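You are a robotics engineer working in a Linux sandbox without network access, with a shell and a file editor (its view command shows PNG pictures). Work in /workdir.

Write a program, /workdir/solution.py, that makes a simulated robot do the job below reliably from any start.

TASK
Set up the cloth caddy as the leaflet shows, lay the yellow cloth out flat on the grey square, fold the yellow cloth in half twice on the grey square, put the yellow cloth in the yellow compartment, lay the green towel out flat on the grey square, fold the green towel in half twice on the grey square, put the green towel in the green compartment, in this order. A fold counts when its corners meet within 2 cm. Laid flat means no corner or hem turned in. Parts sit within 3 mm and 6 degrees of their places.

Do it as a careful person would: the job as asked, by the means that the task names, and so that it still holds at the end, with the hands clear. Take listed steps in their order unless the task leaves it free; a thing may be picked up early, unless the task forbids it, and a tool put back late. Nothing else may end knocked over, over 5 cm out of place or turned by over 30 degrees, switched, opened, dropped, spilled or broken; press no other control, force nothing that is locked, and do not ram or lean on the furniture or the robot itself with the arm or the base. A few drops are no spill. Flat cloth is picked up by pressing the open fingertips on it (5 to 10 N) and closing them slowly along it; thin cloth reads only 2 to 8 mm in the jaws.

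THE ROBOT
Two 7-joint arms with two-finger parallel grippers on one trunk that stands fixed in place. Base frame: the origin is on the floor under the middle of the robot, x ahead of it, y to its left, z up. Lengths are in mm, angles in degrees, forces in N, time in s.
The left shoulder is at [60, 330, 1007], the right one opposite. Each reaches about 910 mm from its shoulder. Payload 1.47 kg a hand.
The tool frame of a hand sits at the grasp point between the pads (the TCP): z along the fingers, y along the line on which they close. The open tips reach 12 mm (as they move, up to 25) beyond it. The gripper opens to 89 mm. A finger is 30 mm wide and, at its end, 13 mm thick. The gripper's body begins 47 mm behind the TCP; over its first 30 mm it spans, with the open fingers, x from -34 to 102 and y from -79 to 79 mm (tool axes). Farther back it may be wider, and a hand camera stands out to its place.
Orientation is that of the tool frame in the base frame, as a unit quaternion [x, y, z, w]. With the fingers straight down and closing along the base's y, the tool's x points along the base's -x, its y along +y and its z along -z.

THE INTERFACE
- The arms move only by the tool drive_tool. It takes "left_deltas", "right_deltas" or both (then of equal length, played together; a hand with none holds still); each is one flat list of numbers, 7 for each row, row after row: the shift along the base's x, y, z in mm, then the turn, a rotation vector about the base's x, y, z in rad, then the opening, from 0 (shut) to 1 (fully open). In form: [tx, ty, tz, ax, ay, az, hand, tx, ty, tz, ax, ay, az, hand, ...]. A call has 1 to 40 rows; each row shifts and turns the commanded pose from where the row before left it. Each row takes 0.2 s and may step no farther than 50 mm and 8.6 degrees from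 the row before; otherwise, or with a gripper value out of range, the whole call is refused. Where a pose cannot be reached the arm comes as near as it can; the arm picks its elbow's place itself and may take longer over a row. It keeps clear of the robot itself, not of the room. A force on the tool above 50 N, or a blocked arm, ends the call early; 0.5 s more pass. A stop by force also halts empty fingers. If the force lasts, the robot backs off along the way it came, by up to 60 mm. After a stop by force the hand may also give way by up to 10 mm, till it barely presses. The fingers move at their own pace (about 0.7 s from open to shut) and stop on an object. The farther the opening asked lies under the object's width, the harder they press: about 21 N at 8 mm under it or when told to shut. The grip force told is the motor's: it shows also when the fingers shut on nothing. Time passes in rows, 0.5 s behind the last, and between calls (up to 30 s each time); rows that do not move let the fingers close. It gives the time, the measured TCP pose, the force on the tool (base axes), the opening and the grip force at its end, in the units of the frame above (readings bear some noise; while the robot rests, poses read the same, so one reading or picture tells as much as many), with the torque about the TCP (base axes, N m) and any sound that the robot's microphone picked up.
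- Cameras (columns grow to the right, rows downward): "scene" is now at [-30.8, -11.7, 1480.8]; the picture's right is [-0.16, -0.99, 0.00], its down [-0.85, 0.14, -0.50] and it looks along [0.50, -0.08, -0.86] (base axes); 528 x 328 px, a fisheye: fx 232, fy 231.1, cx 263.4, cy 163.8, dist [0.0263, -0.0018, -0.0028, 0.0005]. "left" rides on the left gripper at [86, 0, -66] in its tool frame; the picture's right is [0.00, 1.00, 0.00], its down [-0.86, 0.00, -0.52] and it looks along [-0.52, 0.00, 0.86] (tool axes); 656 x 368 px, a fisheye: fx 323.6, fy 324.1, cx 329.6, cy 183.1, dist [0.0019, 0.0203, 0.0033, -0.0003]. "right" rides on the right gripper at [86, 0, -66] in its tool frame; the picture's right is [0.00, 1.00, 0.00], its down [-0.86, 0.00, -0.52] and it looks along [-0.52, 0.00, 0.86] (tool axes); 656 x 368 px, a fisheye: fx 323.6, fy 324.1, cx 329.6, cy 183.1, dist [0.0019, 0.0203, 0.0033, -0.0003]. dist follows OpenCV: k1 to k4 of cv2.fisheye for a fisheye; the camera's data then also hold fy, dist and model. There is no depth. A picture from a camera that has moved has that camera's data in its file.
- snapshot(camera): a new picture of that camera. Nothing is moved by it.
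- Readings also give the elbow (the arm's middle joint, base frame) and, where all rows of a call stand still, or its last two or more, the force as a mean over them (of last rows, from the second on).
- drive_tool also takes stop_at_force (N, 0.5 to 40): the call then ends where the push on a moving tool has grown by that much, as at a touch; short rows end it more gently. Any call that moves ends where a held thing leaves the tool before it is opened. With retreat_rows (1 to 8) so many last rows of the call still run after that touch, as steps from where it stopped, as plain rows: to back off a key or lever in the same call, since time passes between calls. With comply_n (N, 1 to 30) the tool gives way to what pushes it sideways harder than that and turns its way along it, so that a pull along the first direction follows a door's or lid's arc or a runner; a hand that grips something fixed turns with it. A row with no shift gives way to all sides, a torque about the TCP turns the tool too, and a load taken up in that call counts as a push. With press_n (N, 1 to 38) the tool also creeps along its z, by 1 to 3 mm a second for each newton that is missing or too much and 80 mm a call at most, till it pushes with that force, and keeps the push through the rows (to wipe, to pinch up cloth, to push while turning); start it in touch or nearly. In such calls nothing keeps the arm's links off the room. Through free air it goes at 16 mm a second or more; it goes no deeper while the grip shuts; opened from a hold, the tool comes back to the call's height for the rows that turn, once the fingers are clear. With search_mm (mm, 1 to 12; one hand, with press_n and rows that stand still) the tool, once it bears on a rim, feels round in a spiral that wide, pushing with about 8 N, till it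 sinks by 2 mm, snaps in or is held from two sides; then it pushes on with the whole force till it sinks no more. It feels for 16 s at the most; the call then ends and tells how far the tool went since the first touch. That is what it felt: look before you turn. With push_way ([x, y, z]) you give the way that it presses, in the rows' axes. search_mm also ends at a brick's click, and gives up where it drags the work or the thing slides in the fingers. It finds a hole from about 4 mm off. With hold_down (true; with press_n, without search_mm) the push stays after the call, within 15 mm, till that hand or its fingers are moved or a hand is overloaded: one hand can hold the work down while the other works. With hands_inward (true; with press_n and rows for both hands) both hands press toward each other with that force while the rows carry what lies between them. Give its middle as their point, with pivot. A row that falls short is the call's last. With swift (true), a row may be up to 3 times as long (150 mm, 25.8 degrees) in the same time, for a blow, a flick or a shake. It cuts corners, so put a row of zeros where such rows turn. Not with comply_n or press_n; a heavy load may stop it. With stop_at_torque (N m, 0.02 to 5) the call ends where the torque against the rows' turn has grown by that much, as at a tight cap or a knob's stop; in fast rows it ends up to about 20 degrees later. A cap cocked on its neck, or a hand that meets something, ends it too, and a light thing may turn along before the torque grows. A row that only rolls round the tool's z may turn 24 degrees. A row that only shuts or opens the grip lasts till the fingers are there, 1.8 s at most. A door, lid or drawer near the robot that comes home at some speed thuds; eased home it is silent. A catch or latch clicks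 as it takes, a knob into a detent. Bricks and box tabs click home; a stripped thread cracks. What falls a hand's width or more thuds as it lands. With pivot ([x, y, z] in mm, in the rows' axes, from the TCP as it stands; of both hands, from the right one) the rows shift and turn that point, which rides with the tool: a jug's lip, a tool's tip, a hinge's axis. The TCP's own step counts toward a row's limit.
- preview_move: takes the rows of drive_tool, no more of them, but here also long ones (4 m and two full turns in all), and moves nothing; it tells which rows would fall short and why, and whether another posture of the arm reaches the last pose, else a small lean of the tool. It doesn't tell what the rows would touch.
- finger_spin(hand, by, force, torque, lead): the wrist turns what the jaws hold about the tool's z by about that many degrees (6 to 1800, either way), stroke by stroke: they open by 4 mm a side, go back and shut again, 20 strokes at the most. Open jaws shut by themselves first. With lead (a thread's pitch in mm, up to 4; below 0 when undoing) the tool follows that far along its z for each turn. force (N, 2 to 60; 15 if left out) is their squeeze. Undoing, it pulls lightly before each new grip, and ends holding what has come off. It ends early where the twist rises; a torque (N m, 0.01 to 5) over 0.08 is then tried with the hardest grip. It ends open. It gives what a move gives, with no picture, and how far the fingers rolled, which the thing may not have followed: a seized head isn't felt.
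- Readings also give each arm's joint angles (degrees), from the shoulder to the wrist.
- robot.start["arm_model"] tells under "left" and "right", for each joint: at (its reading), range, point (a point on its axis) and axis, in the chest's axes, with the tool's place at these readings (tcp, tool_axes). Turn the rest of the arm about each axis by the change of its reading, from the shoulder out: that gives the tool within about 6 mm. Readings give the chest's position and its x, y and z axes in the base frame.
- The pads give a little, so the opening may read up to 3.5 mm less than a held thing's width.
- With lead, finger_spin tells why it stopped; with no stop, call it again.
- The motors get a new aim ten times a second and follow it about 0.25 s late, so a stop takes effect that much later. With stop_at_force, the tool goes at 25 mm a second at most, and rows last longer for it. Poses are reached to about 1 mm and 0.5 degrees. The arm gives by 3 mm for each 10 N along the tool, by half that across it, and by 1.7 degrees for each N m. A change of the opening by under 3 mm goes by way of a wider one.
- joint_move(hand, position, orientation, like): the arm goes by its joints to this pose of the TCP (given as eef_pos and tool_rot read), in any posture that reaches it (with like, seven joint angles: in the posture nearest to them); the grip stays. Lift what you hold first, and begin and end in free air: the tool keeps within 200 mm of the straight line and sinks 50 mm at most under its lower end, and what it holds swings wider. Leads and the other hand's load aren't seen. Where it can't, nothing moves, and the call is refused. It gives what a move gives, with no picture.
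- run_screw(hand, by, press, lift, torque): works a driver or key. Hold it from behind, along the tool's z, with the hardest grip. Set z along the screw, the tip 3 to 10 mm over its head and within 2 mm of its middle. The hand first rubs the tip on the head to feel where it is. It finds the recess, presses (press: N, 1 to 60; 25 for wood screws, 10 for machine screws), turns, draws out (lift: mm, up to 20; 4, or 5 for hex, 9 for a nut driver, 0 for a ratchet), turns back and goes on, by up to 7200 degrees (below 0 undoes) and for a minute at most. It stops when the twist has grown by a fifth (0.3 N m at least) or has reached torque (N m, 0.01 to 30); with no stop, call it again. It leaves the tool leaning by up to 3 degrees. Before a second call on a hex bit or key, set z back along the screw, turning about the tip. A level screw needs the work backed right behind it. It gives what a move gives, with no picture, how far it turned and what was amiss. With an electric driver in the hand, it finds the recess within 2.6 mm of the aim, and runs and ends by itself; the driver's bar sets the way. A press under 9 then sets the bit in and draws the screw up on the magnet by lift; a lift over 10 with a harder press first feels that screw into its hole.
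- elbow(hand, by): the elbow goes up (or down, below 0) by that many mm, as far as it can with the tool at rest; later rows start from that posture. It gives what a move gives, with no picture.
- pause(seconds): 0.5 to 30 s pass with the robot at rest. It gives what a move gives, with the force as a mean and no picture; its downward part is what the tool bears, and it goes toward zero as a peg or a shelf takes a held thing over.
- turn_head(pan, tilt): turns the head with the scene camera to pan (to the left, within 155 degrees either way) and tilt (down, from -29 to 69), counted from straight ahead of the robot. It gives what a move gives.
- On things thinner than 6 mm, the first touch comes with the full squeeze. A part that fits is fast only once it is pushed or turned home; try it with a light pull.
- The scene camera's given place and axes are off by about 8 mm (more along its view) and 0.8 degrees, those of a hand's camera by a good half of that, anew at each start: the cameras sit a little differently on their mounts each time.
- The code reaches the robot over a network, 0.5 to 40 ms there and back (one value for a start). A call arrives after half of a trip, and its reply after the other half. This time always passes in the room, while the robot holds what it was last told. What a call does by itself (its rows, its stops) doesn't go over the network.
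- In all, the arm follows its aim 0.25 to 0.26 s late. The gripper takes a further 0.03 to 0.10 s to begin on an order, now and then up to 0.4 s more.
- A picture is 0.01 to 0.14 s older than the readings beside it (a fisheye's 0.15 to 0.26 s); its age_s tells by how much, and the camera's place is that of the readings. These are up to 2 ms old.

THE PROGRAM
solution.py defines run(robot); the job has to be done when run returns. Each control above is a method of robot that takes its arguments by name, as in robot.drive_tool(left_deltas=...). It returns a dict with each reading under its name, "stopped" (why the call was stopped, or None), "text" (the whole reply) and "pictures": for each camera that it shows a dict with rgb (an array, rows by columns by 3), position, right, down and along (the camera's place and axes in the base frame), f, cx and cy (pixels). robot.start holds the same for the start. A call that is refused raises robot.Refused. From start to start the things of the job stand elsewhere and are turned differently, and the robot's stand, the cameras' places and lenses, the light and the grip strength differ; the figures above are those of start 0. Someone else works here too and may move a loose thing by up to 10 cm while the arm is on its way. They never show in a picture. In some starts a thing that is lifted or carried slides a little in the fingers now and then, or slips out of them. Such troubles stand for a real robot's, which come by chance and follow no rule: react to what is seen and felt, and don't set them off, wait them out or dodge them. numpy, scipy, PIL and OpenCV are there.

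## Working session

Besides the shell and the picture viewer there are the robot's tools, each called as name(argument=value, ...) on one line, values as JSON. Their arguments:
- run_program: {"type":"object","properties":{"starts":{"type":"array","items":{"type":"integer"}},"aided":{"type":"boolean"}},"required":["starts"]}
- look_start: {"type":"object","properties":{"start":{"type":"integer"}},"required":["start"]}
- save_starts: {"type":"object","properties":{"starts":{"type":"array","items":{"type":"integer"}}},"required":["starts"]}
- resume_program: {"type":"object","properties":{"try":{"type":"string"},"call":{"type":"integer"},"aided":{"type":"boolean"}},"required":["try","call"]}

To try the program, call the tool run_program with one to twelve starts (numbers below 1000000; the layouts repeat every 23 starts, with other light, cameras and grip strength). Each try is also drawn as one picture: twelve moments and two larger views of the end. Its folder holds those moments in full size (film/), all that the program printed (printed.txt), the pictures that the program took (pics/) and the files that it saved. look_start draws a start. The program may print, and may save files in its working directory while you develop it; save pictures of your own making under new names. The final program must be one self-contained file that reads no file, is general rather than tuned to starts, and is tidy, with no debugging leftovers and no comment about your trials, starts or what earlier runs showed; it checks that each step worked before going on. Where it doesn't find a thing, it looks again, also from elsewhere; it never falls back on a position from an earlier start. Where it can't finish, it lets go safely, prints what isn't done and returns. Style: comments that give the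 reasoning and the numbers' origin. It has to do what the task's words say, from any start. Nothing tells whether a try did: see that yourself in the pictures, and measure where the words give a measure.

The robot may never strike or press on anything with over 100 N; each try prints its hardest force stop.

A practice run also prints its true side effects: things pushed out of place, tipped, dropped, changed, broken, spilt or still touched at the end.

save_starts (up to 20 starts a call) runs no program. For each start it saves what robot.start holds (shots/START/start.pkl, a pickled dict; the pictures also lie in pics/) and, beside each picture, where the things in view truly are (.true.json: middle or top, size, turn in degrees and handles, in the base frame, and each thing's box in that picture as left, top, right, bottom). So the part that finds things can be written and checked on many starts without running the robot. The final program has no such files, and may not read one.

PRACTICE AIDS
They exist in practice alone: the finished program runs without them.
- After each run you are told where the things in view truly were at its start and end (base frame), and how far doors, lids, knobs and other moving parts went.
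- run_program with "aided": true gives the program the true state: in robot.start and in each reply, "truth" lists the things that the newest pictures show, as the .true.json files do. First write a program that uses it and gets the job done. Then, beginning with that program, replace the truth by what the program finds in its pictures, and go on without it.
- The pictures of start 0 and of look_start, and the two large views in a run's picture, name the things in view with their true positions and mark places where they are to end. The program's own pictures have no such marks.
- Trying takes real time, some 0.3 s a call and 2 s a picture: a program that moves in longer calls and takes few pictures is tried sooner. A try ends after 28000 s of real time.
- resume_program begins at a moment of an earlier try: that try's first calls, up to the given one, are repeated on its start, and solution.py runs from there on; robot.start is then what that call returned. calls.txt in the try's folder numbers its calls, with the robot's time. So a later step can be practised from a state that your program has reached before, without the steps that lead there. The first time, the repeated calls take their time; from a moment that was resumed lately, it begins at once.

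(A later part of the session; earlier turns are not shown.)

run_program(starts=[136,137,138,139,140,141,142,143,144,145,146,147])

```text
start 136: the program crashed; ended at 299 s after 165 calls; force stops 0; side effects: none; picture: runs/033_start136/film.png
truly, at the start (base frame, mm): divider middle [746.0, -545.0, 770.0], turned -20.0 degrees; yellow marker peg middle [625.0, -582.0, 761.0], turned 40.0 degrees; green marker peg middle [554.0, -610.0, 761.0], turned 173.0 degrees; yellow cloth middle [532.0, 187.0, 759.0]; grey square top [605.0, -55.0, 740.0], turned -90.0 degrees; yellow compartment top [526.0, -350.0, 744.0], turned -90.0 degrees; green towel middle [789.0, 265.0, 759.0]; green compartment top [714.0, -350.0, 744.0], turned -90.0 degrees; marker holder middle [525.0, -530.0, 749.0], turned -90.0 degrees
truly, at the end (base frame, mm): divider middle [621.0, -353.0, 769.0], turned 90.0 degrees; yellow marker peg middle [551.0, -459.0, 777.0], turned 154.0 degrees; green marker peg middle [691.0, -458.0, 777.0], turned -68.0 degrees; yellow cloth middle [652.0, -41.0, 744.0]; grey square top [605.0, -55.0, 740.0], turned -90.0 degrees; yellow compartment top [527.0, -353.0, 744.0], turned -90.0 degrees; green towel middle [789.0, 265.0, 759.0]; green compartment top [715.0, -352.0, 744.0], turned -90.0 degrees; cloth caddy middle [621.0, -365.0, 762.0], turned -90.0 degrees; marker holder middle [525.0, -530.0, 749.0], turned -90.0 degrees; leaflet middle [955.0, -159.0, 873.0], turned -93.0 degrees; slotted rest middle [745.0, -548.0, 748.0], turned -19.0 degrees
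Traceback (most recent call last):
  File "solution.py", line 1822, in run
    cloth.put_away()
    ~~~~~~~~~~~~~~^^
  File "solution.py", line 1762, in put_away
    worked = self.fold_once(self.lay_flat(shape))
                            ~~~~~~~~~~~~~^^^^^^^
  File "solution.py", line 1512, in lay_flat
    taken = self.take_pair(pair)
  File "solution.py", line 1322, in take_pair
    if not self.take_corner(L, corners[L], **wishes[L]):
           ~~~~~~~~~~~~~~~~^^^^^^^^^^^^^^^^^^^^^^^^^^^^
  File "solution.py", line 1201, in take_corner
    for jaw, force in [(self.jaw - 4, 2.5)] * self.doubled + [(self.jaw + more, 7) for more in (0, 5, 10)]:
                      ~~~~~~~~~~~~~~~~~~~~~~^~~~~~~~~~~~~~
TypeError: can't multiply sequence by non-int of type 'numpy.bool'

start 137: the program crashed; ended at 318 s after 176 calls; force stops 0; side effects: none; picture: runs/033_start137/film.png
truly, at the start (base frame, mm): divider middle [721.0, -524.0, 770.0], turned 11.0 degrees; yellow marker peg middle [618.0, -579.0, 761.0], turned 19.0 degrees; green marker peg middle [568.0, -661.0, 761.0], turned -18.0 degrees; yellow cloth middle [544.0, 277.0, 760.0]; grey square top [605.0, -55.0, 740.0], turned -90.0 degrees; yellow compartment top [526.0, -350.0, 744.0], turned -90.0 degrees; green towel middle [794.0, 297.0, 759.0]; green compartment top [714.0, -350.0, 744.0], turned -90.0 degrees; marker holder middle [525.0, -530.0, 749.0], turned -90.0 degrees
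truly, at the end (base frame, mm): divider middle [619.0, -353.0, 769.0], turned 90.0 degrees; yellow marker peg middle [548.0, -459.0, 777.0], turned 132.0 degrees; green marker peg middle [688.0, -460.0, 777.0], turned 106.0 degrees; yellow cloth middle [649.0, -26.0, 744.0]; grey square top [605.0, -55.0, 740.0], turned -90.0 degrees; yellow compartment top [525.0, -352.0, 744.0], turned -90.0 degrees; green towel middle [794.0, 297.0, 759.0]; green compartment top [713.0, -353.0, 744.0], turned -90.0 degrees; marker holder middle [525.0, -530.0, 749.0], turned -90.0 degrees; cloth caddy middle [619.0, -366.0, 762.0], turned -90.0 degrees; slotted rest middle [721.0, -524.0, 748.0], turned 11.0 degrees; leaflet middle [952.0, -44.0, 873.0], turned -92.0 degrees
Traceback (most recent call last):
  File "solution.py", line 1822, in run
    cloth.put_away()
    ~~~~~~~~~~~~~~^^
  File "solution.py", line 1762, in put_away
    worked = self.fold_once(self.lay_flat(shape))
                            ~~~~~~~~~~~~~^^^^^^^
  File "solution.py", line 1512, in lay_flat
    taken = self.take_pair(pair)
  File "solution.py", line 1322, in take_pair
    if not self.take_corner(L, corners[L], **wishes[L]):
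           ~~~~~~~~~~~~~~~~^^^^^^^^^^^^^^^^^^^^^^^^^^^^
  File "solution.py", line 1201, in take_corner
    for jaw, force in [(self.jaw - 4, 2.5)] * self.doubled + [(self.jaw + more, 7) for more in (0, 5, 10)]:
                      ~~~~~~~~~~~~~~~~~~~~~~^~~~~~~~~~~~~~
TypeError: can't multiply sequence by non-int of type 'numpy.bool'

start 138: the program crashed; ended at 372 s after 201 calls; force stops 0; side effects: none; picture: runs/033_start138/film.png
truly, at the start (base frame, mm): divider middle [739.0, -521.0, 770.0], turned -7.0 degrees; yellow marker peg middle [590.0, -596.0, 761.0], turned 106.0 degrees; green marker peg middle [582.0, -530.0, 761.0], turned 14.0 degrees; yellow cloth middle [539.0, 218.0, 762.0]; grey square top [605.0, -5.0, 740.0], turned -90.0 degrees; yellow compartment top [526.0, -300.0, 744.0], turned -90.0 degrees; green towel middle [786.0, 354.0, 759.0]; green compartment top [714.0, -300.0, 744.0], turned -90.0 degrees; marker holder middle [525.0, -480.0, 749.0], turned -90.0 degrees
truly, at the end (base frame, mm): divider middle [620.0, -304.0, 769.0], turned 90.0 degrees; yellow marker peg middle [550.0, -410.0, 777.0], turned -137.0 degrees; green marker peg middle [690.0, -410.0, 777.0], turned 124.0 degrees; yellow cloth middle [521.0, -32.0, 746.0]; grey square top [605.0, -5.0, 740.0], turned -90.0 degrees; yellow compartment top [526.0, -303.0, 744.0], turned -90.0 degrees; green towel middle [786.0, 354.0, 759.0]; green compartment top [714.0, -303.0, 744.0], turned -90.0 degrees; cloth caddy middle [620.0, -316.0, 762.0], turned -90.0 degrees; leaflet middle [937.0, -44.0, 873.0], turned -87.0 degrees
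Traceback (most recent call last):
  File "solution.py", line 1822, in run
    cloth.put_away()
    ~~~~~~~~~~~~~~^^
  File "solution.py", line 1762, in put_away
    worked = self.fold_once(self.lay_flat(shape))
                            ~~~~~~~~~~~~~^^^^^^^
  File "solution.py", line 1512, in lay_flat
    taken = self.take_pair(pair)
  File "solution.py", line 1322, in take_pair
    if not self.take_corner(L, corners[L], **wishes[L]):
           ~~~~~~~~~~~~~~~~^^^^^^^^^^^^^^^^^^^^^^^^^^^^
  File "solution.py", line 1201, in take_corner
    for jaw, force in [(self.jaw - 4, 2.5)] * self.doubled + [(self.jaw + more, 7) for more in (0, 5, 10)]:
                      ~~~~~~~~~~~~~~~~~~~~~~^~~~~~~~~~~~~~
TypeError: can't multiply sequence by non-int of type 'numpy.bool'

start 139: the program ran to its end; ended at 287 s after 154 calls; force stops 0; side effects: none; picture: runs/033_start139/film.png
truly, at the start (base frame, mm): divider middle [724.0, -602.0, 770.0], turned -1.0 degrees; yellow marker peg middle [625.0, -657.0, 761.0], turned -112.0 degrees; green marker peg middle [431.0, -628.0, 761.0], turned -150.0 degrees; yellow cloth middle [537.0, 207.0, 757.0]; grey square top [605.0, -105.0, 740.0], turned -90.0 degrees; yellow compartment top [526.0, -400.0, 744.0], turned -90.0 degrees; green towel middle [773.0, 208.0, 758.0]; green compartment top [714.0, -400.0, 744.0], turned -90.0 degrees; marker holder middle [525.0, -580.0, 749.0], turned -90.0 degrees
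truly, at the end (base frame, mm): divider middle [545.0, -141.0, 765.0], turned 90.0 degrees; yellow marker peg middle [625.0, -657.0, 761.0], turned -112.0 degrees; green marker peg middle [431.0, -628.0, 761.0], turned -150.0 degrees; yellow cloth middle [537.0, 207.0, 757.0]; grey square top [605.0, -105.0, 740.0], turned -90.0 degrees; yellow compartment top [522.0, -399.0, 744.0], turned -91.0 degrees; green towel middle [773.0, 208.0, 758.0]; green compartment top [710.0, -401.0, 744.0], turned -91.0 degrees; cloth caddy middle [615.0, -413.0, 762.0], turned -91.0 degrees; marker holder middle [525.0, -580.0, 749.0], turned -90.0 degrees; slotted rest middle [724.0, -602.0, 748.0], turned 0.0 degrees
Stopped: the divider was not found standing in its rest. Not done: the divider, the yellow peg, the green peg, the yellow cloth, the green towel.

start 140: the program crashed; ended at 351 s after 191 calls; force stops 0; side effects: none; picture: runs/033_start140/film.png
truly, at the start (base frame, mm): divider middle [714.0, -561.0, 770.0], turned 34.0 degrees; yellow marker peg middle [417.0, -567.0, 761.0], turned -145.0 degrees; green marker peg middle [548.0, -619.0, 751.0], turned -39.0 degrees; yellow cloth middle [536.0, 214.0, 755.0]; grey square top [605.0, -55.0, 740.0], turned -90.0 degrees; yellow compartment top [526.0, -350.0, 744.0], turned -90.0 degrees; green towel middle [789.0, 264.0, 757.0]; green compartment top [714.0, -350.0, 744.0], turned -90.0 degrees; marker holder middle [568.0, -562.0, 749.0], turned -123.0 degrees
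truly, at the end (base frame, mm): divider middle [620.0, -352.0, 769.0], turned 90.0 degrees; yellow marker peg middle [549.0, -459.0, 777.0], turned -22.0 degrees; green marker peg middle [689.0, -458.0, 777.0], turned -77.0 degrees; yellow cloth middle [645.0, -71.0, 745.0]; grey square top [605.0, -55.0, 740.0], turned -90.0 degrees; yellow compartment top [526.0, -352.0, 744.0], turned -90.0 degrees; green towel middle [789.0, 264.0, 757.0]; green compartment top [714.0, -352.0, 744.0], turned -90.0 degrees; cloth caddy middle [620.0, -365.0, 762.0], turned -90.0 degrees; leaflet middle [931.0, -230.0, 873.0], turned -93.0 degrees; marker holder middle [568.0, -562.0, 749.0], turned -123.0 degrees; slotted rest middle [714.0, -562.0, 748.0], turned 35.0 degrees
Traceback (most recent call last):
  File "solution.py", line 1822, in run
    cloth.put_away()
    ~~~~~~~~~~~~~~^^
  File "solution.py", line 1762, in put_away
    worked = self.fold_once(self.lay_flat(shape))
                            ~~~~~~~~~~~~~^^^^^^^
  File "solution.py", line 1512, in lay_flat
    taken = self.take_pair(pair)
  File "solution.py", line 1322, in take_pair
    if not self.take_corner(L, corners[L], **wishes[L]):
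           ~~~~~~~~~~~~~~~~^^^^^^^^^^^^^^^^^^^^^^^^^^^^
  File "solution.py", line 1201, in take_corner
    for jaw, force in [(self.jaw - 4, 2.5)] * self.doubled + [(self.jaw + more, 7) for more in (0, 5, 10)]:
                      ~~~~~~~~~~~~~~~~~~~~~~^~~~~~~~~~~~~~
TypeError: can't multiply sequence by non-int of type 'numpy.bool'

start 141: the program crashed; ended at 409 s after 226 calls; force stops 0; side effects: none; picture: runs/033_start141/film.png
truly, at the start (base frame, mm): divider middle [739.0, -569.0, 770.0], turned -24.0 degrees; yellow marker peg middle [510.0, -583.0, 761.0], turned -26.0 degrees; green marker peg middle [438.0, -555.0, 761.0], turned 67.0 degrees; yellow cloth middle [514.0, 287.0, 757.0]; grey square top [605.0, -55.0, 740.0], turned -90.0 degrees; yellow compartment top [526.0, -350.0, 744.0], turned -90.0 degrees; green towel middle [769.0, 258.0, 758.0]; green compartment top [714.0, -350.0, 744.0], turned -90.0 degrees; marker holder middle [525.0, -530.0, 749.0], turned -90.0 degrees
truly, at the end (base frame, mm): divider middle [619.0, -351.0, 769.0], turned 90.0 degrees; yellow marker peg middle [548.0, -457.0, 777.0], turned 103.0 degrees; yellow cloth middle [614.0, -58.0, 742.0]; grey square top [605.0, -55.0, 740.0], turned -90.0 degrees; yellow compartment top [525.0, -350.0, 744.0], turned -90.0 degrees; green towel middle [769.0, 258.0, 758.0]; green compartment top [713.0, -351.0, 744.0], turned -90.0 degrees; cloth caddy middle [619.0, -363.0, 762.0], turned -90.0 degrees; marker holder middle [525.0, -530.0, 749.0], turned -90.0 degrees; leaflet middle [948.0, -74.0, 873.0], turned -93.0 degrees
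Traceback (most recent call last):
  File "solution.py", line 1822, in run
    cloth.put_away()
    ~~~~~~~~~~~~~~^^
  File "solution.py", line 1762, in put_away
    worked = self.fold_once(self.lay_flat(shape))
                            ~~~~~~~~~~~~~^^^^^^^
  File "solution.py", line 1512, in lay_flat
    taken = self.take_pair(pair)
  File "solution.py", line 1322, in take_pair
    if not self.take_corner(L, corners[L], **wishes[L]):
           ~~~~~~~~~~~~~~~~^^^^^^^^^^^^^^^^^^^^^^^^^^^^
  File "solution.py", line 1201, in take_corner
    for jaw, force in [(self.jaw - 4, 2.5)] * self.doubled + [(self.jaw + more, 7) for more in (0, 5, 10)]:
                      ~~~~~~~~~~~~~~~~~~~~~~^~~~~~~~~~~~~~
TypeError: can't multiply sequence by non-int of type 'numpy.bool'

start 142: the program crashed; ended at 490 s after 278 calls; force stops 0; side effects: none; picture: runs/033_start142/film.png
truly, at the start (base frame, mm): divider middle [729.0, -552.0, 770.0], turned -1.0 degrees; yellow marker peg middle [555.0, -589.0, 761.0], turned -112.0 degrees; green marker peg middle [453.0, -551.0, 761.0], turned 149.0 degrees; yellow cloth middle [547.0, 284.0, 758.0]; grey square top [605.0, -55.0, 740.0], turned -90.0 degrees; yellow compartment top [526.0, -350.0, 744.0], turned -90.0 degrees; green towel middle [781.0, 273.0, 759.0]; green compartment top [714.0, -350.0, 744.0], turned -90.0 degrees; marker holder middle [525.0, -530.0, 749.0], turned -90.0 degrees
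truly, at the end (base frame, mm): divider middle [620.0, -353.0, 769.0], turned 90.0 degrees; yellow marker peg middle [550.0, -459.0, 777.0], turned 6.0 degrees; green marker peg middle [690.0, -459.0, 777.0], turned -92.0 degrees; yellow cloth middle [524.0, -344.0, 749.0]; grey square top [605.0, -55.0, 740.0], turned -90.0 degrees; yellow compartment top [526.0, -352.0, 744.0], turned -90.0 degrees; green towel middle [591.0, -77.0, 756.0]; green compartment top [714.0, -352.0, 744.0], turned -90.0 degrees; marker holder middle [525.0, -530.0, 749.0], turned -90.0 degrees; cloth caddy middle [620.0, -365.0, 762.0], turned -90.0 degrees; slotted rest middle [729.0, -552.0, 748.0], turned -1.0 degrees
Traceback (most recent call last):
  File "solution.py", line 1822, in run
    cloth.put_away()
    ~~~~~~~~~~~~~~^^
  File "solution.py", line 1762, in put_away
    worked = self.fold_once(self.lay_flat(shape))
                            ~~~~~~~~~~~~~^^^^^^^
  File "solution.py", line 1515, in lay_flat
    taken = (self.take_one(L, shape, lambda corner: self.doubt(shape, corner) - norm(corner.tip - shape.centre) / 40)
             ~~~~~~~~~~~~~^^^^^^^^^^^^^^^^^^^^^^^^^^^^^^^^^^^^^^^^^^^^^^^^^^^^^^^^^^^^^^^^^^^^^^^^^^^^^^^^^^^^^^^^^^^
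  File "solution.py", line 1377, in take_one
    return self.take_corner(hand, corner)
           ~~~~~~~~~~~~~~~~^^^^^^^^^^^^^^
  File "solution.py", line 1201, in take_corner
    for jaw, force in [(self.jaw - 4, 2.5)] * self.doubled + [(self.jaw + more, 7) for more in (0, 5, 10)]:
                      ~~~~~~~~~~~~~~~~~~~~~~^~~~~~~~~~~~~~
TypeError: can't multiply sequence by non-int of type 'numpy.bool'

start 143: the program ran to its end; ended at 133 s after 73 calls; force stops 0; side effects: none; picture: runs/033_start143/film.png
truly, at the start (base frame, mm): divider middle [776.0, -426.0, 770.0], turned -3.0 degrees; yellow marker peg middle [614.0, -488.0, 751.0], turned -170.0 degrees; green marker peg middle [729.0, -565.0, 761.0], turned 67.0 degrees; yellow cloth middle [552.0, 352.0, 759.0]; grey square top [605.0, 45.0, 740.0], turned -90.0 degrees; yellow compartment top [526.0, -250.0, 744.0], turned -90.0 degrees; green towel middle [785.0, 368.0, 760.0]; green compartment top [714.0, -250.0, 744.0], turned -90.0 degrees; marker holder middle [575.0, -426.0, 749.0], turned -75.0 degrees
truly, at the end (base frame, mm): divider middle [641.0, -305.0, 777.0], turned 96.0 degrees; yellow marker peg middle [614.0, -488.0, 751.0], turned -170.0 degrees; yellow cloth middle [552.0, 352.0, 759.0]; grey square top [605.0, 45.0, 740.0], turned -90.0 degrees; yellow compartment top [526.0, -250.0, 744.0], turned -90.0 degrees; green towel middle [785.0, 368.0, 760.0]; green compartment top [714.0, -250.0, 744.0], turned -90.0 degrees; marker holder middle [575.0, -426.0, 749.0], turned -75.0 degrees; cloth caddy middle [620.0, -263.0, 762.0], turned -90.0 degrees; slotted rest middle [776.0, -426.0, 748.0], turned -3.0 degrees
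Stopped: the divider was not found standing in its rest. Not done: the divider, the yellow peg, the green peg, the yellow cloth, the green towel.

start 144: the program ran to its end; ended at 217 s after 126 calls; force stops 0; side effects: none; picture: runs/033_start144/film.png
truly, at the start (base frame, mm): divider middle [684.0, -604.0, 770.0], turned 28.0 degrees; yellow marker peg middle [536.0, -552.0, 751.0], turned 172.0 degrees; green marker peg middle [498.0, -684.0, 761.0], turned 165.0 degrees; yellow cloth middle [538.0, 152.0, 756.0]; grey square top [605.0, -105.0, 740.0], turned -90.0 degrees; yellow compartment top [526.0, -400.0, 744.0], turned -90.0 degrees; green towel middle [792.0, 206.0, 758.0]; green compartment top [714.0, -400.0, 744.0], turned -90.0 degrees; marker holder middle [502.0, -590.0, 749.0], turned -103.0 degrees
truly, at the end (base frame, mm): divider middle [620.0, -401.0, 769.0], turned 90.0 degrees; yellow marker peg middle [510.0, -255.0, 761.0], turned -19.0 degrees; green marker peg middle [498.0, -684.0, 761.0], turned 165.0 degrees; yellow cloth middle [538.0, 152.0, 756.0]; grey square top [605.0, -105.0, 740.0], turned -90.0 degrees; yellow compartment top [526.0, -400.0, 744.0], turned -90.0 degrees; green towel middle [792.0, 206.0, 758.0]; green compartment top [714.0, -400.0, 744.0], turned -90.0 degrees; cloth caddy middle [620.0, -413.0, 762.0], turned -90.0 degrees; marker holder middle [502.0, -590.0, 749.0], turned -103.0 degrees; slotted rest middle [684.0, -604.0, 748.0], turned 28.0 degrees
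Stopped: the yellow peg was not found. Not done: the yellow peg, the green peg, the yellow cloth, the green towel.

start 145: the program crashed; ended at 339 s after 189 calls; force stops 0; side effects: none; picture: runs/033_start145/film.png
truly, at the start (base frame, mm): divider middle [679.0, -523.0, 770.0], turned -1.0 degrees; yellow marker peg middle [655.0, -598.0, 761.0], turned -159.0 degrees; green marker peg middle [485.0, -611.0, 751.0], turned 4.0 degrees; yellow cloth middle [553.0, 172.0, 758.0]; grey square top [605.0, -55.0, 740.0], turned -90.0 degrees; yellow compartment top [526.0, -350.0, 744.0], turned -90.0 degrees; green towel middle [770.0, 283.0, 758.0]; green compartment top [714.0, -350.0, 744.0], turned -90.0 degrees; marker holder middle [480.0, -546.0, 749.0], turned -86.0 degrees
truly, at the end (base frame, mm): divider middle [621.0, -353.0, 769.0], turned 90.0 degrees; yellow marker peg middle [550.0, -459.0, 777.0], turned -45.0 degrees; green marker peg middle [690.0, -460.0, 777.0], turned -78.0 degrees; yellow cloth middle [662.0, -26.0, 745.0]; grey square top [605.0, -55.0, 740.0], turned -90.0 degrees; yellow compartment top [526.0, -352.0, 744.0], turned -90.0 degrees; green towel middle [770.0, 283.0, 758.0]; green compartment top [714.0, -352.0, 744.0], turned -90.0 degrees; marker holder middle [480.0, -546.0, 749.0], turned -86.0 degrees; cloth caddy middle [620.0, -365.0, 762.0], turned -90.0 degrees; slotted rest middle [679.0, -523.0, 748.0], turned -1.0 degrees; leaflet middle [950.0, -119.0, 873.0], turned -93.0 degrees
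Traceback (most recent call last):
  File "solution.py", line 1822, in run
    cloth.put_away()
    ~~~~~~~~~~~~~~^^
  File "solution.py", line 1762, in put_away
    worked = self.fold_once(self.lay_flat(shape))
                            ~~~~~~~~~~~~~^^^^^^^
  File "solution.py", line 1512, in lay_flat
    taken = self.take_pair(pair)
  File "solution.py", line 1322, in take_pair
    if not self.take_corner(L, corners[L], **wishes[L]):
           ~~~~~~~~~~~~~~~~^^^^^^^^^^^^^^^^^^^^^^^^^^^^
  File "solution.py", line 1201, in take_corner
    for jaw, force in [(self.jaw - 4, 2.5)] * self.doubled + [(self.jaw + more, 7) for more in (0, 5, 10)]:
                      ~~~~~~~~~~~~~~~~~~~~~~^~~~~~~~~~~~~~
TypeError: can't multiply sequence by non-int of type 'numpy.bool'

start 146: the program crashed; ended at 377 s after 208 calls; force stops 1, the hardest at 50 N; side effects: none; picture: runs/033_start146/film.png
truly, at the start (base frame, mm): divider middle [676.0, -541.0, 770.0], turned -34.0 degrees; yellow marker peg middle [492.0, -607.0, 761.0], turned 112.0 degrees; green marker peg middle [433.0, -540.0, 761.0], turned -164.0 degrees; yellow cloth middle [534.0, 263.0, 756.0]; grey square top [605.0, -55.0, 740.0], turned -90.0 degrees; yellow compartment top [526.0, -350.0, 744.0], turned -90.0 degrees; green towel middle [775.0, 284.0, 759.0]; green compartment top [714.0, -350.0, 744.0], turned -90.0 degrees; cloth caddy middle [620.0, -363.0, 762.0], turned -90.0 degrees; marker holder middle [525.0, -530.0, 749.0], turned -90.0 degrees; slotted rest middle [676.0, -541.0, 748.0], turned -34.0 degrees; leaflet middle [935.0, -159.0, 873.0], turned -91.0 degrees
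truly, at the end (base frame, mm): divider middle [623.0, -354.0, 769.0], turned 90.0 degrees; yellow marker peg middle [552.0, -461.0, 777.0], turned 34.0 degrees; yellow cloth middle [661.0, -35.0, 744.0]; grey square top [605.0, -55.0, 740.0], turned -90.0 degrees; yellow compartment top [528.0, -354.0, 744.0], turned -90.0 degrees; green towel middle [775.0, 284.0, 759.0]; green compartment top [716.0, -354.0, 744.0], turned -90.0 degrees; cloth caddy middle [622.0, -367.0, 762.0], turned -90.0 degrees; leaflet middle [935.0, -159.0, 873.0], turned -91.0 degrees
Traceback (most recent call last):
  File "solution.py", line 1822, in run
    cloth.put_away()
    ~~~~~~~~~~~~~~^^
  File "solution.py", line 1762, in put_away
    worked = self.fold_once(self.lay_flat(shape))
                            ~~~~~~~~~~~~~^^^^^^^
  File "solution.py", line 1512, in lay_flat
    taken = self.take_pair(pair)
  File "solution.py", line 1322, in take_pair
    if not self.take_corner(L, corners[L], **wishes[L]):
           ~~~~~~~~~~~~~~~~^^^^^^^^^^^^^^^^^^^^^^^^^^^^
  File "solution.py", line 1201, in take_corner
    for jaw, force in [(self.jaw - 4, 2.5)] * self.doubled + [(self.jaw + more, 7) for more in (0, 5, 10)]:
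                      ~~~~~~~~~~~~~~~~~~~~~~^~~~~~~~~~~~~~
TypeError: can't multiply sequence by non-int of type 'numpy.bool'

start 147: the program ran to its end; ended at 561 s after 309 calls; force stops 0; side effects: none; picture: runs/033_start147/film.png
truly, at the start (base frame, mm): divider middle [689.0, -580.0, 770.0], turned -16.0 degrees; yellow marker peg middle [627.0, -502.0, 761.0], turned 3.0 degrees; green marker peg middle [596.0, -656.0, 761.0], turned 7.0 degrees; yellow cloth middle [510.0, 189.0, 757.0]; grey square top [605.0, -55.0, 740.0], turned -90.0 degrees; yellow compartment top [526.0, -350.0, 744.0], turned -90.0 degrees; green towel middle [804.0, 281.0, 759.0]; green compartment top [714.0, -350.0, 744.0], turned -90.0 degrees; marker holder middle [525.0, -530.0, 749.0], turned -90.0 degrees
truly, at the end (base frame, mm): divider middle [620.0, -351.0, 769.0], turned 90.0 degrees; yellow marker peg middle [550.0, -457.0, 777.0], turned 111.0 degrees; green marker peg middle [690.0, -458.0, 777.0], turned 128.0 degrees; yellow cloth middle [525.0, -343.0, 750.0]; grey square top [605.0, -55.0, 740.0], turned -90.0 degrees; yellow compartment top [526.0, -351.0, 744.0], turned -90.0 degrees; green towel middle [716.0, -348.0, 757.0]; green compartment top [714.0, -351.0, 744.0], turned -90.0 degrees; marker holder middle [525.0, -530.0, 749.0], turned -90.0 degrees; cloth caddy middle [620.0, -364.0, 762.0], turned -90.0 degrees; slotted rest middle [689.0, -580.0, 748.0], turned -16.0 degrees
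The caddy is set up, and both cloths lie folded in their compartments.
```

```bash
cd /workdir; ls runs | tail -20; wc -l src/*.py; cat src/p3_caddy.py
```

```text
033_start138
033_start139
033_start140
033_start141
033_start142
033_start143
033_start144
033_start145
033_start146
033_start147
999_start0
999_start10
999_start11
999_start2
999_start3
999_start4
999_start5
999_start6
999_start7
999_start8
    14 src/m_caddy.py
    18 src/m_cloth.py
    42 src/m_ins.py
    96 src/m_peel.py
    77 src/m_scoop.py
    24 src/m_servo.py
   110 src/m_stow.py
   295 src/p1_motion.py
   191 src/p2_vision.py
   416 src/p3_caddy.py
   619 src/p4_cloth.py
   311 src/p5_fold.py
    55 src/x_stow.py
  2268 total


# ---------------------------------------------------------------- the caddy and its parts

# Sizes measured in calibrated pictures. The caddy's own x runs from its yellow to its green end.
END = {'yellow': -1, 'green': 1}
FLOOR, WALL = 4, 45
INNER = 89                                  # from a compartment's middle to its walls
PATCH_AT, PATCH_HALF = 93.3, (79, 78)       # the compartments' coloured floors
SOCKET_AT, SOCKET_TOP = (70, -107), 32      # the sockets are on the outside of one long wall
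DIVIDER_LONG, DIVIDER_HIGH = 178, 50
REST_FLOOR = 5                              # the divider stands this high in its slotted rest
HEAD_RADIUS, HEAD_LONG, STEM_RADIUS, PEG_LONG = 11, 26, 5, 42


class Caddy:
    def __init__(self, centre, turn):
        self.centre, self.turn = centre, turn

    def point(self, x, y):
        return self.centre + x * heading(self.turn) + y * heading(self.turn + 90)

    def compartment(self, colour):
        return self.point(END[colour] * PATCH_AT, 0)

    def socket(self, colour):
        return self.point(END[colour] * SOCKET_AT[0], SOCKET_AT[1])

    def covers(self, xy, margin=0):
        """Whether xy lies within the outer walls, which measure 376 by 188."""
        d = xy - self.centre
        return (np.abs(d @ heading(self.turn)) < 188 + margin) & (np.abs(d @ heading(self.turn + 90)) < 94 + margin)


def spot_caddy(view, near, reach):
    """A yellow and a green patch side by side, at the distance of the caddy's floors."""
    grid = Grid(near, reach, 2.5)
    found = [[grid.middle(blob) for blob in grid.blobs(view.plan(view.colourness(colour), grid, FLOOR) > 0.5, 9000, 36000)]
             for colour in END]
    pairs = [(abs(norm(green - yellow) - 2 * PATCH_AT), yellow, green) for yellow in found[0] for green in found[1]]
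    for off, yellow, green in sorted(pairs, key=lambda pair: pair[0]):
        # Between the floors runs a light strip; between two heaps of cloth there is dark table.
        strip = view.sample(view.whiteness(), np.linspace(yellow, green, 60)[None], FLOOR)
        if off < 30 and strip.max() > 0.45 * np.percentile(view.whiteness(), 90):
            return Caddy((yellow + green) / 2, bearing(green - yellow))
    return None


def fit_caddy(view, caddy):
    """Places the caddy by the eight edges of its coloured floors."""
    x = np.r_[caddy.centre, caddy.turn]
    for reach in (14, 4):
        edges = []
        for colour in END:
            for side in (0, 90, 180, 270):
                out, half = heading(x[2] + side), PATCH_HALF[side // 90 % 2]
                starts = Caddy(x[:2], x[2]).compartment(colour) + out * half
                starts = starts + np.linspace(-68, 68, 18)[:, None] * heading(x[2] + side + 90)
                edges.append((colour, side, half, view.onto(view.edge(view.chroma(colour), starts, FLOOR, out, reach), FLOOR)))
        # The fourth unknown, a scale, takes up what the camera's height is off by.
        fit = least_squares(lambda x: np.concatenate([
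            (x[:2] + (points - x[:2]) * x[3] - Caddy(x[:2], x[2]).compartment(colour)) @ heading(x[2] + side) - half
            for colour, side, half, points in edges]), np.r_[x, 1], loss='cauchy', f_scale=reach / 8)
        x = fit.x[:3]
    log('caddy', np.round(fit.x, 3).tolist(), np.median(np.abs(fit.fun)), len(fit.fun))  #D
    return Caddy(x[:2], x[2]) if len(fit.fun) > 40 and np.median(np.abs(fit.fun)) < 1 else None


def find_caddy(arms, known=None):
    """Measures the caddy from above its middle, where its walls hide none of its floor."""
    def guesses():
        yield known
        for scene in scene_views(arms):
            yield spot_caddy(scene, vec(620, 0), (330, 800))

    for caddy in guesses():
        for _ in range(3 if caddy else 0):
            view = arms.look(R, caddy.centre, 300, easy_yaw(R, caddy.centre, caddy.turn + 270))
            caddy = spot_caddy(view, caddy.centre, 330)
            caddy = caddy and fit_caddy(view, caddy)
            if caddy is None:
                break
            if norm(caddy.centre - view.eye[:2]) < 30:
                return caddy
    raise Failed('the caddy was not found')


def search_views(arms, caddy):
    """Pictures of the table round the caddy, first of the side on which its parts are laid out."""
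    for x, y, yaw in ((0, -230, 90), (80, -230, 180), (-110, -230, 180), (0, -60, 90), (-40, -400, 120), (0, 200, 200)):
        p = caddy.centre + (x, y)
        yield arms.look(R, p, 340, easy_yaw(R, p, yaw))


def spot_divider(view, caddy):
    """The middle and bearing of the divider's top edge, and the width of what shows of it."""
    top = REST_FLOOR + DIVIDER_HIGH
    grid = Grid(view.eye, (view.eye[2] - top) * 0.9, 0.5)
    white = view.plan(view.whiteness(), grid, top)
    table = np.percentile(white[white > 0], 25)
    # An edge lies halfway between the table and the brightest spot near it.
    mask = (white > 1.8 * table) & (white > (table + ndi.maximum_filter(white, 13)) / 2)
    for blob in grid.blobs(mask, 400, 9000):
        middle, length, width, angle = oblong(grid.points[blob])
        if abs(length - DIVIDER_LONG) < 12 and width < 45 and not caddy.covers(middle, 15):
            log('divider', middle, length, width, angle)  #D
            return middle, angle, width
    return None


def find_divider(arms, caddy):
    """Looks from where only the top edge shows, in the attitude in which the hand will grip."""
    for view in search_views(arms, caddy):
        found = spot_divider(view, caddy)
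        for _ in range(4):
            if found is None:
                break
            middle, yaw = found[0], easy_yaw(R, found[0], found[1], 180)
            found = spot_divider(arms.look(R, middle, 250, yaw), caddy)
            if found and found[2] < 7 and norm(found[0] - middle) < 6:
                return found[0], easy_yaw(R, found[0], found[1], 180)
    raise Failed('the divider was not found standing in its rest')


def holding_divider(p, bottom, yaw):
    """The hand's pose on the divider. The ends of the fingers go 26 below its top, 8 above the rest."""
    return tips_at(at(p, bottom + DIVIDER_HIGH - 26), attitude(yaw, CAMERA_LEAN, yaw + 180))


def insert_divider(arms, caddy):
    """Slips the held divider into its slots, one end first. True if it went down to the floor.

    It has 1 mm of play at each end, no more than the arm's steps. So one lower corner dips into its
    slot well clear of the wall and then slides up to the wall; that leaves all the play to the other.
    """
    yaw = easy_yaw(R, caddy.centre, caddy.turn + 270)
    axis = at(heading(caddy.turn), 0)

    def pose(x, y, z, tilt, turn=0):
        corner = at(caddy.point(x, y - DIVIDER_LONG / 2), z)
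        return swung(swung(holding_divider(caddy.point(x, y), z, yaw), corner, axis, tilt), corner, UP, turn)

    for x in (0, 1.5, -1.5, 3, -3):
        if not arms.settle(R, *pose(x, 4, WALL + 14, 7)):
            return False
        entered = arms.move(R, *pose(x, 4, WALL - 7, 7), step=1.5, stop_at_force=3)
        log('  dip', x, entered, arms.place(R) - pose(x, 4, WALL, 7)[0], arms.last['right_ft_force'], arms.last['right_wrist_torque'])  #D
        if entered:
            break
    else:
        return False
    # Aimed 2 beyond the wall, the corner keeps bearing on it: the caddy gives way at 3 N.
    for turn in (0, 0.6, -0.6, 0, 1.2, -1.2):
        arms.move(R, *pose(x, -3, WALL - 7, 7, turn), step=2, wait=1)
        level = pose(x, -3.5, WALL - 7, 0, turn)
        arms.path([{R: level}, {R: pose(x, -3.5, WALL - 14, 0, turn)}], step=1.2, stop_at_force=4)
        log('  level', turn, arms.last['stopped'] is None, arms.place(R) - pose(x, -3.5, WALL, 0)[0], arms.a[R], arms.last['right_ft_force'], arms.last['right_wrist_torque'])  #D
        # Level and 6 below the rim, the other end is in, even if the slots' rubbing stopped the hand.
        if norm(arms.a[R][1:] - level[1][1:]) < 0.8 and arms.place(R)[2] < level[0][2] + 1:
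            for _ in range(2):
                arms.move(R, *pose(x, -2.5, FLOOR - 2, 0, turn), step=3, stop_at_force=6)
                log('  down', arms.place(R) - pose(x, -2.5, FLOOR, 0)[0], arms.last['right_ft_force'], arms.last['right_wrist_torque'])  #D
                if arms.place(R)[2] < level[0][2] - 20:
                    return True
            return False
    return False


def take_divider(arms, middle, yaw, bottom):
    # The fingers keep the lean of the look, so the camera's errors are the same as over the caddy.
    arms.settle(R, *holding_divider(middle, bottom + 40, yaw), 30)
    if arms.move(R, *holding_divider(middle, bottom, yaw), stop_at_force=5):
        arms.grip([R], 0)
    log('  grip', arms.opening(R), arms.last['right_ft_force'], arms.last['right_wrist_torque'], arms.place(R) - arms.p[R])  #D
    arms.rise([R], 16, step=6)
    arms.rise([R], 85)


def level_divider(arms, square):
    """A touch at one end swivels the divider in the fingers; pushed down on the table, it swivels back."""
    p = square - (60, 40)
    arms.path([{R: holding_divider(p, bottom, easy_yaw(R, p, 270))} for bottom in (90, 30)])
    arms.move(R, arms.p[R] - 35 * UP, stop_at_force=3)
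    arms.press(R, 12, 10)
    log('  levelled', arms.place(R) - holding_divider(p, 0, easy_yaw(R, p, 270))[0], arms.last['right_ft_force'], arms.last['right_wrist_torque'])  #D
    arms.lift_off([R], 90, 12)


def set_divider(arms, caddy, square):
    for attempt in range(6):
        if not arms.holds(R):
            take_divider(arms, *find_divider(arms, caddy), REST_FLOOR)
        elif attempt:
            level_divider(arms, square)
        caddy = find_caddy(arms, caddy)
        if arms.holds(R) and not insert_divider(arms, caddy):
            arms.rise([R], 70, step=15)
            continue
        arms.grip([R], 24)
        arms.rise([R], 60)
        # A push near each end sends it home and tells how high its top is there.
        caddy = find_caddy(arms, caddy)
        top = FLOOR + DIVIDER_HIGH
        proud = vec(*(arms.feel(R, at(caddy.point(0, y), top), attitude(180 + caddy.turn), 10) for y in (50, -50))) - top
        if np.abs(proud).max() < 3:
            return caddy
        if proud.min() > -3:
            arms.grip([R], 30)
            take_divider(arms, caddy.centre, easy_yaw(R, caddy.centre, caddy.turn + 270), FLOOR + proud.mean())
    raise Failed('the divider is not in its slots')


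def peg_outlines(view, colour):
    """The outlines (pixels) of all patches of that colour that are about as large as a peg."""
    chroma = view.chroma(colour)
    labels, _ = ndi.label(view.colourness(colour) > 0.5)
    for k, box in enumerate(ndi.find_objects(labels), 1):
        corner = np.array([box[1].start, box[0].start]) - 4
        end = np.array([box[1].stop, box[0].stop]) + 4
        if corner.min() < 0 or end[0] > labels.shape[1] or end[1] > labels.shape[0] or not 16 < (end - corner).max() < 170:
            continue
        # Enlarged four times and cut halfway up each edge, for a fraction of a pixel.
        part = np.s_[corner[1]:end[1], corner[0]:end[0]]
        near = ndi.binary_dilation(labels[part] == k, iterations=2)
        large = cv2.resize(chroma[part] * near, None, fx=4, fy=4, interpolation=cv2.INTER_CUBIC)
        mask = (large > ndi.maximum_filter(large, 17) / 2) & (large > large.max() / 5)
        line = max(cv2.findContours(mask.astype(np.uint8), cv2.RETR_EXTERNAL, cv2.CHAIN_APPROX_NONE)[0], key=len)
        yield (line[::max(1, len(line) // 50), 0] + 0.5) / 4 - 0.5 + corner


def fit_peg(view, pixels, pose, start):
    """Fits pose(x) = (middle of the head's top, axis toward the stem) so that the outline's rays graze the peg."""
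    rays = view.ray(pixels)

    def misses(x):
        top, axis = pose(x)
        depths = (rays @ (top + PEG_LONG / 2 * axis - view.eye))[:, None] + np.arange(-26, 26.1, 0.5)
        q = view.eye + depths[..., None] * rays[:, None] - top
        along = q @ axis
        across = norm(q - along[..., None] * axis)
        gaps = []
        for thick, long in ((HEAD_RADIUS, HEAD_LONG), (STEM_RADIUS, PEG_LONG)):
            u, w = across - thick, np.maximum(-along, along - long)
            gaps.append(np.minimum(np.maximum(u, w), 0) + np.hypot(np.maximum(u, 0), np.maximum(w, 0)))
        return np.min(gaps, (0, 2))

    fit = least_squares(misses, start, loss='soft_l1', f_scale=0.5, diff_step=None, max_nfev=25)
    return (np.abs(fit.fun).mean(), *pose(fit.x))


def spot_peg(view, colour, caddy):
    """The peg as (top, axis), standing or lying, whichever explains an outline best."""
    fits = []
    for pixels in peg_outlines(view, colour):
        p = view.onto(pixels.mean(0), 20)
        area = cv2.contourArea(view.onto(pixels, 20).astype(np.float32))
        if not 200 < area < 1700 or norm(p - view.eye[:2]) > 1.1 * view.eye[2]:
            continue
        tops = [PEG_LONG] + [SOCKET_TOP + HEAD_LONG] * bool(norm(p - caddy.socket(colour)) < 35)
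        fits += [fit_peg(view, pixels, lambda x: (at(x, z), -UP), view.onto(pixels.mean(0), z - 13)) for z in tops]
        z = HEAD_RADIUS + FLOOR * caddy.covers(p)
        p, _, _, angle = oblong(view.onto(pixels, z))
        fits += [fit_peg(view, pixels, lambda x: (at(x, z), at(heading(x[2]), 0)), np.r_[p - 20 * heading(way), way])
                 for way in angle + np.arange(0, 360, 90)]
    if not fits:
        return None
    miss, top, axis = min(fits, key=lambda fit: fit[0])
    log('peg', colour, miss, top, axis, np.round([f[0] for f in fits], 2).tolist())  #D
    return (top, axis) if miss < 1.2 else None


def upright(axis):
    return axis[2] < -0.5


def find_peg(arms, colour, caddy, known=None):
    """Looks at the peg from close above until a picture confirms the one before."""
    def guesses():
        yield known
        for view in search_views(arms, caddy):
            yield spot_peg(view, colour, caddy)

    for peg in guesses():
        for _ in range(3 if peg else 0):
            middle = peg[0] + HEAD_LONG / 2 * peg[1]
            peg = spot_peg(arms.look(R, middle, 210, easy_yaw(R, middle, 180 + azimuth(R, middle))), colour, caddy)
            if peg is None:
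                break
            if norm(peg[0][:2] + HEAD_LONG / 2 * peg[1][:2] - middle[:2]) < 15:
                return peg
    raise Failed(f'the {colour} peg was not found')


def grip_peg(arms, p, a):
    """Comes down with the ends of the fingers to p, grips and lifts. True if the head is in the jaws."""
    arms.path([{R: (*tips_at(at(p, 90), a), 38)}])
    arms.settle(R, *tips_at(p + 32 * UP, a))
    if arms.move(R, *tips_at(p, a), stop_at_force=4):
        arms.grip([R], 0)
    log('  grip', arms.opening(R), arms.last['right_ft_force'], arms.place(R) - arms.p[R])  #D
    if not abs(arms.opening(R) - 2 * HEAD_RADIUS) < 5:
        arms.grip([R], 38)
    arms.rise([R], 85, step=30, wait=1)
    return arms.holds(R)


def set_down(arms, p, a):
    """Lowers the held peg till it touches, with the ends of the fingers at about p, and lets go."""
    if arms.path([{R: tips_at(at(p, p[2] + 70), a)}]) and arms.settle(R, *tips_at(p + 12 * UP, a)):
        arms.move(R, *tips_at(p - 2 * UP, a), step=1, stop_at_force=2.5)
    log('  set down', arms.place(R) - tips_at(p, a)[0], arms.opening(R), arms.last['right_ft_force'])  #D
    arms.grip([R], 40)
    arms.rise([R], 70, step=25)


def free_ground(square):
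    """A place on the square, which is still empty, where the right hand can lean either way."""
    return square - (110, 100)


def lay_peg_on_square(arms, top, axis, square):
    """Takes a lying peg to free ground, stem pointing away, where the hand has room to lean far over."""
    p = top + 17 * axis     # between the head's middle and the peg's, to stay clear of things at either end
    yaw = easy_yaw(R, p, bearing(axis), 180)
    a = attitude(yaw, lean_to_reach(R, p, yaw + 180), yaw + 180)
    low = 2 + 15 * np.sin(np.radians(norm(a[1:])))     # a finger's lower corner, 15 from its middle, stays 2 high
    if not grip_peg(arms, at(p, top[2] - HEAD_RADIUS + low), a):
        return None
    # Of the two ways round, one would wind the wrist to its stop; a peg turned 50 degrees off serves too.
    goal = square
    way = min((azimuth(R, goal) + off for off in (0, 50, -50)),
              key=lambda way: max(abs(wrap(yaw + way - bearing(axis) - 180 - azimuth(R, goal))), 131))
    yaw = easy_yaw(R, goal, yaw + way - bearing(axis))
    set_down(arms, at(goal, low), attitude(yaw, norm(a[1:]), yaw + 180))
    return at(goal - 17 * heading(way), HEAD_RADIUS), at(heading(way), 0)


def stand_peg_up(arms, top, axis, square):
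    """The quarter turn is split: 58 degrees at the grip, and 32 after it, when the camera is the low side."""
    yaw = easy_yaw(R, top, bearing(axis) + 180)
    if not grip_peg(arms, at(top + 14 * axis, 15), attitude(yaw, 58, yaw + 180)):
        return None
    goal = free_ground(square)
    yaw = 180 + azimuth(R, goal)
    set_down(arms, at(goal - 4 * heading(yaw), PEG_LONG - 14), attitude(yaw, 32, yaw))
    return at(goal, PEG_LONG), -UP


def insert_peg(arms, caddy, colour, holding):
    """Lowers the held peg's stem into its socket. True if it went in."""
    # The fingers close along the wall, and lean toward it if they lean at all.
    socket = caddy.socket(colour)
    yaw = easy_yaw(R, socket, caddy.turn + 270)

    def stem_at(depth):
        return tips_at(*holding(at(socket, SOCKET_TOP - depth + PEG_LONG), yaw))

    def depth():
        return stem_at(0)[0][2] - arms.place(R)[2]

    above = arms.move(R, *stem_at(-45), wait=1) and arms.move(R, *stem_at(-12), stop_at_force=4)
    if not (above and arms.settle(R, *stem_at(-12)) and arms.holds(R)):
        return False
    # The hole has 0.5 of play and no chamfer, so mostly the stem meets the rim and has to feel for it.
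    arms.move(R, *stem_at(11), step=1.5, stop_at_force=3)
    touched = depth()
    log('  plumb', arms.place(R) - stem_at(0)[0], arms.last['right_ft_force'])  #D
    if touched < 7:
        arms.press(R, 6, search_mm=4)
        log('  searched', arms.place(R) - stem_at(0)[0], arms.last['right_ft_force'], arms.opening(R))  #D
        return depth() > touched + 7
    arms.move(R, *stem_at(PEG_LONG - HEAD_LONG), step=1.5, stop_at_force=4)
    return True


def carry_peg_to_socket(arms, top, caddy, colour, square):
    """Returns the caddy as last measured and where the peg should now be, if that is known."""
    lean = lean_to_reach(R, top, azimuth(R, top))

    def holding(top, yaw):
        # Nearly the whole head lies between the pads, or it would swivel there. They sit 5 off its
        # middle, which keeps their edges off the caddy's wall.
        return top - 21 * UP + 5 * at(heading(yaw), 0), attitude(yaw, lean, yaw + 180)

    if not grip_peg(arms, *holding(top, 180 + azimuth(R, top))):
        return caddy, None
    for _ in range(2):
        inserted = insert_peg(arms, caddy, colour, holding)
        if inserted:
            arms.grip([R], 34)
        arms.rise([R], 70, step=20)
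        caddy = find_caddy(arms, caddy)     # it is light, and a touch may have shifted it
        if inserted or not arms.holds(R):
            return caddy, (at(caddy.socket(colour), SOCKET_TOP + HEAD_LONG), -UP)
    # The peg may have turned in the fingers: put down, it can be gripped afresh.
    top = at(free_ground(square), PEG_LONG)
    set_down(arms, *holding(top, 180 + azimuth(R, top)))
    return caddy, (top, -UP)


def set_peg(arms, colour, caddy, square):
    peg = None
    for _ in range(10):
        top, axis = find_peg(arms, colour, caddy, peg)
        if upright(axis):
            seat = at(caddy.socket(colour), SOCKET_TOP + HEAD_LONG)
            if norm(top[:2] - seat[:2]) < 5:
                top[2] = arms.feel(R, seat, attitude(180 + caddy.turn), 10)
                if abs(top[2] - seat[2]) < 2.5:
                    return caddy
            caddy, peg = carry_peg_to_socket(arms, top, caddy, colour, square)
        elif np.abs(top[:2] - square).max() < SQUARE - 60 and abs(wrap(bearing(axis) - azimuth(R, top))) < 70:
            peg = stand_peg_up(arms, top, axis, square)
        else:
            peg = lay_peg_on_square(arms, top, axis, square)
    raise Failed(f'the {colour} peg is not in its socket')
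```

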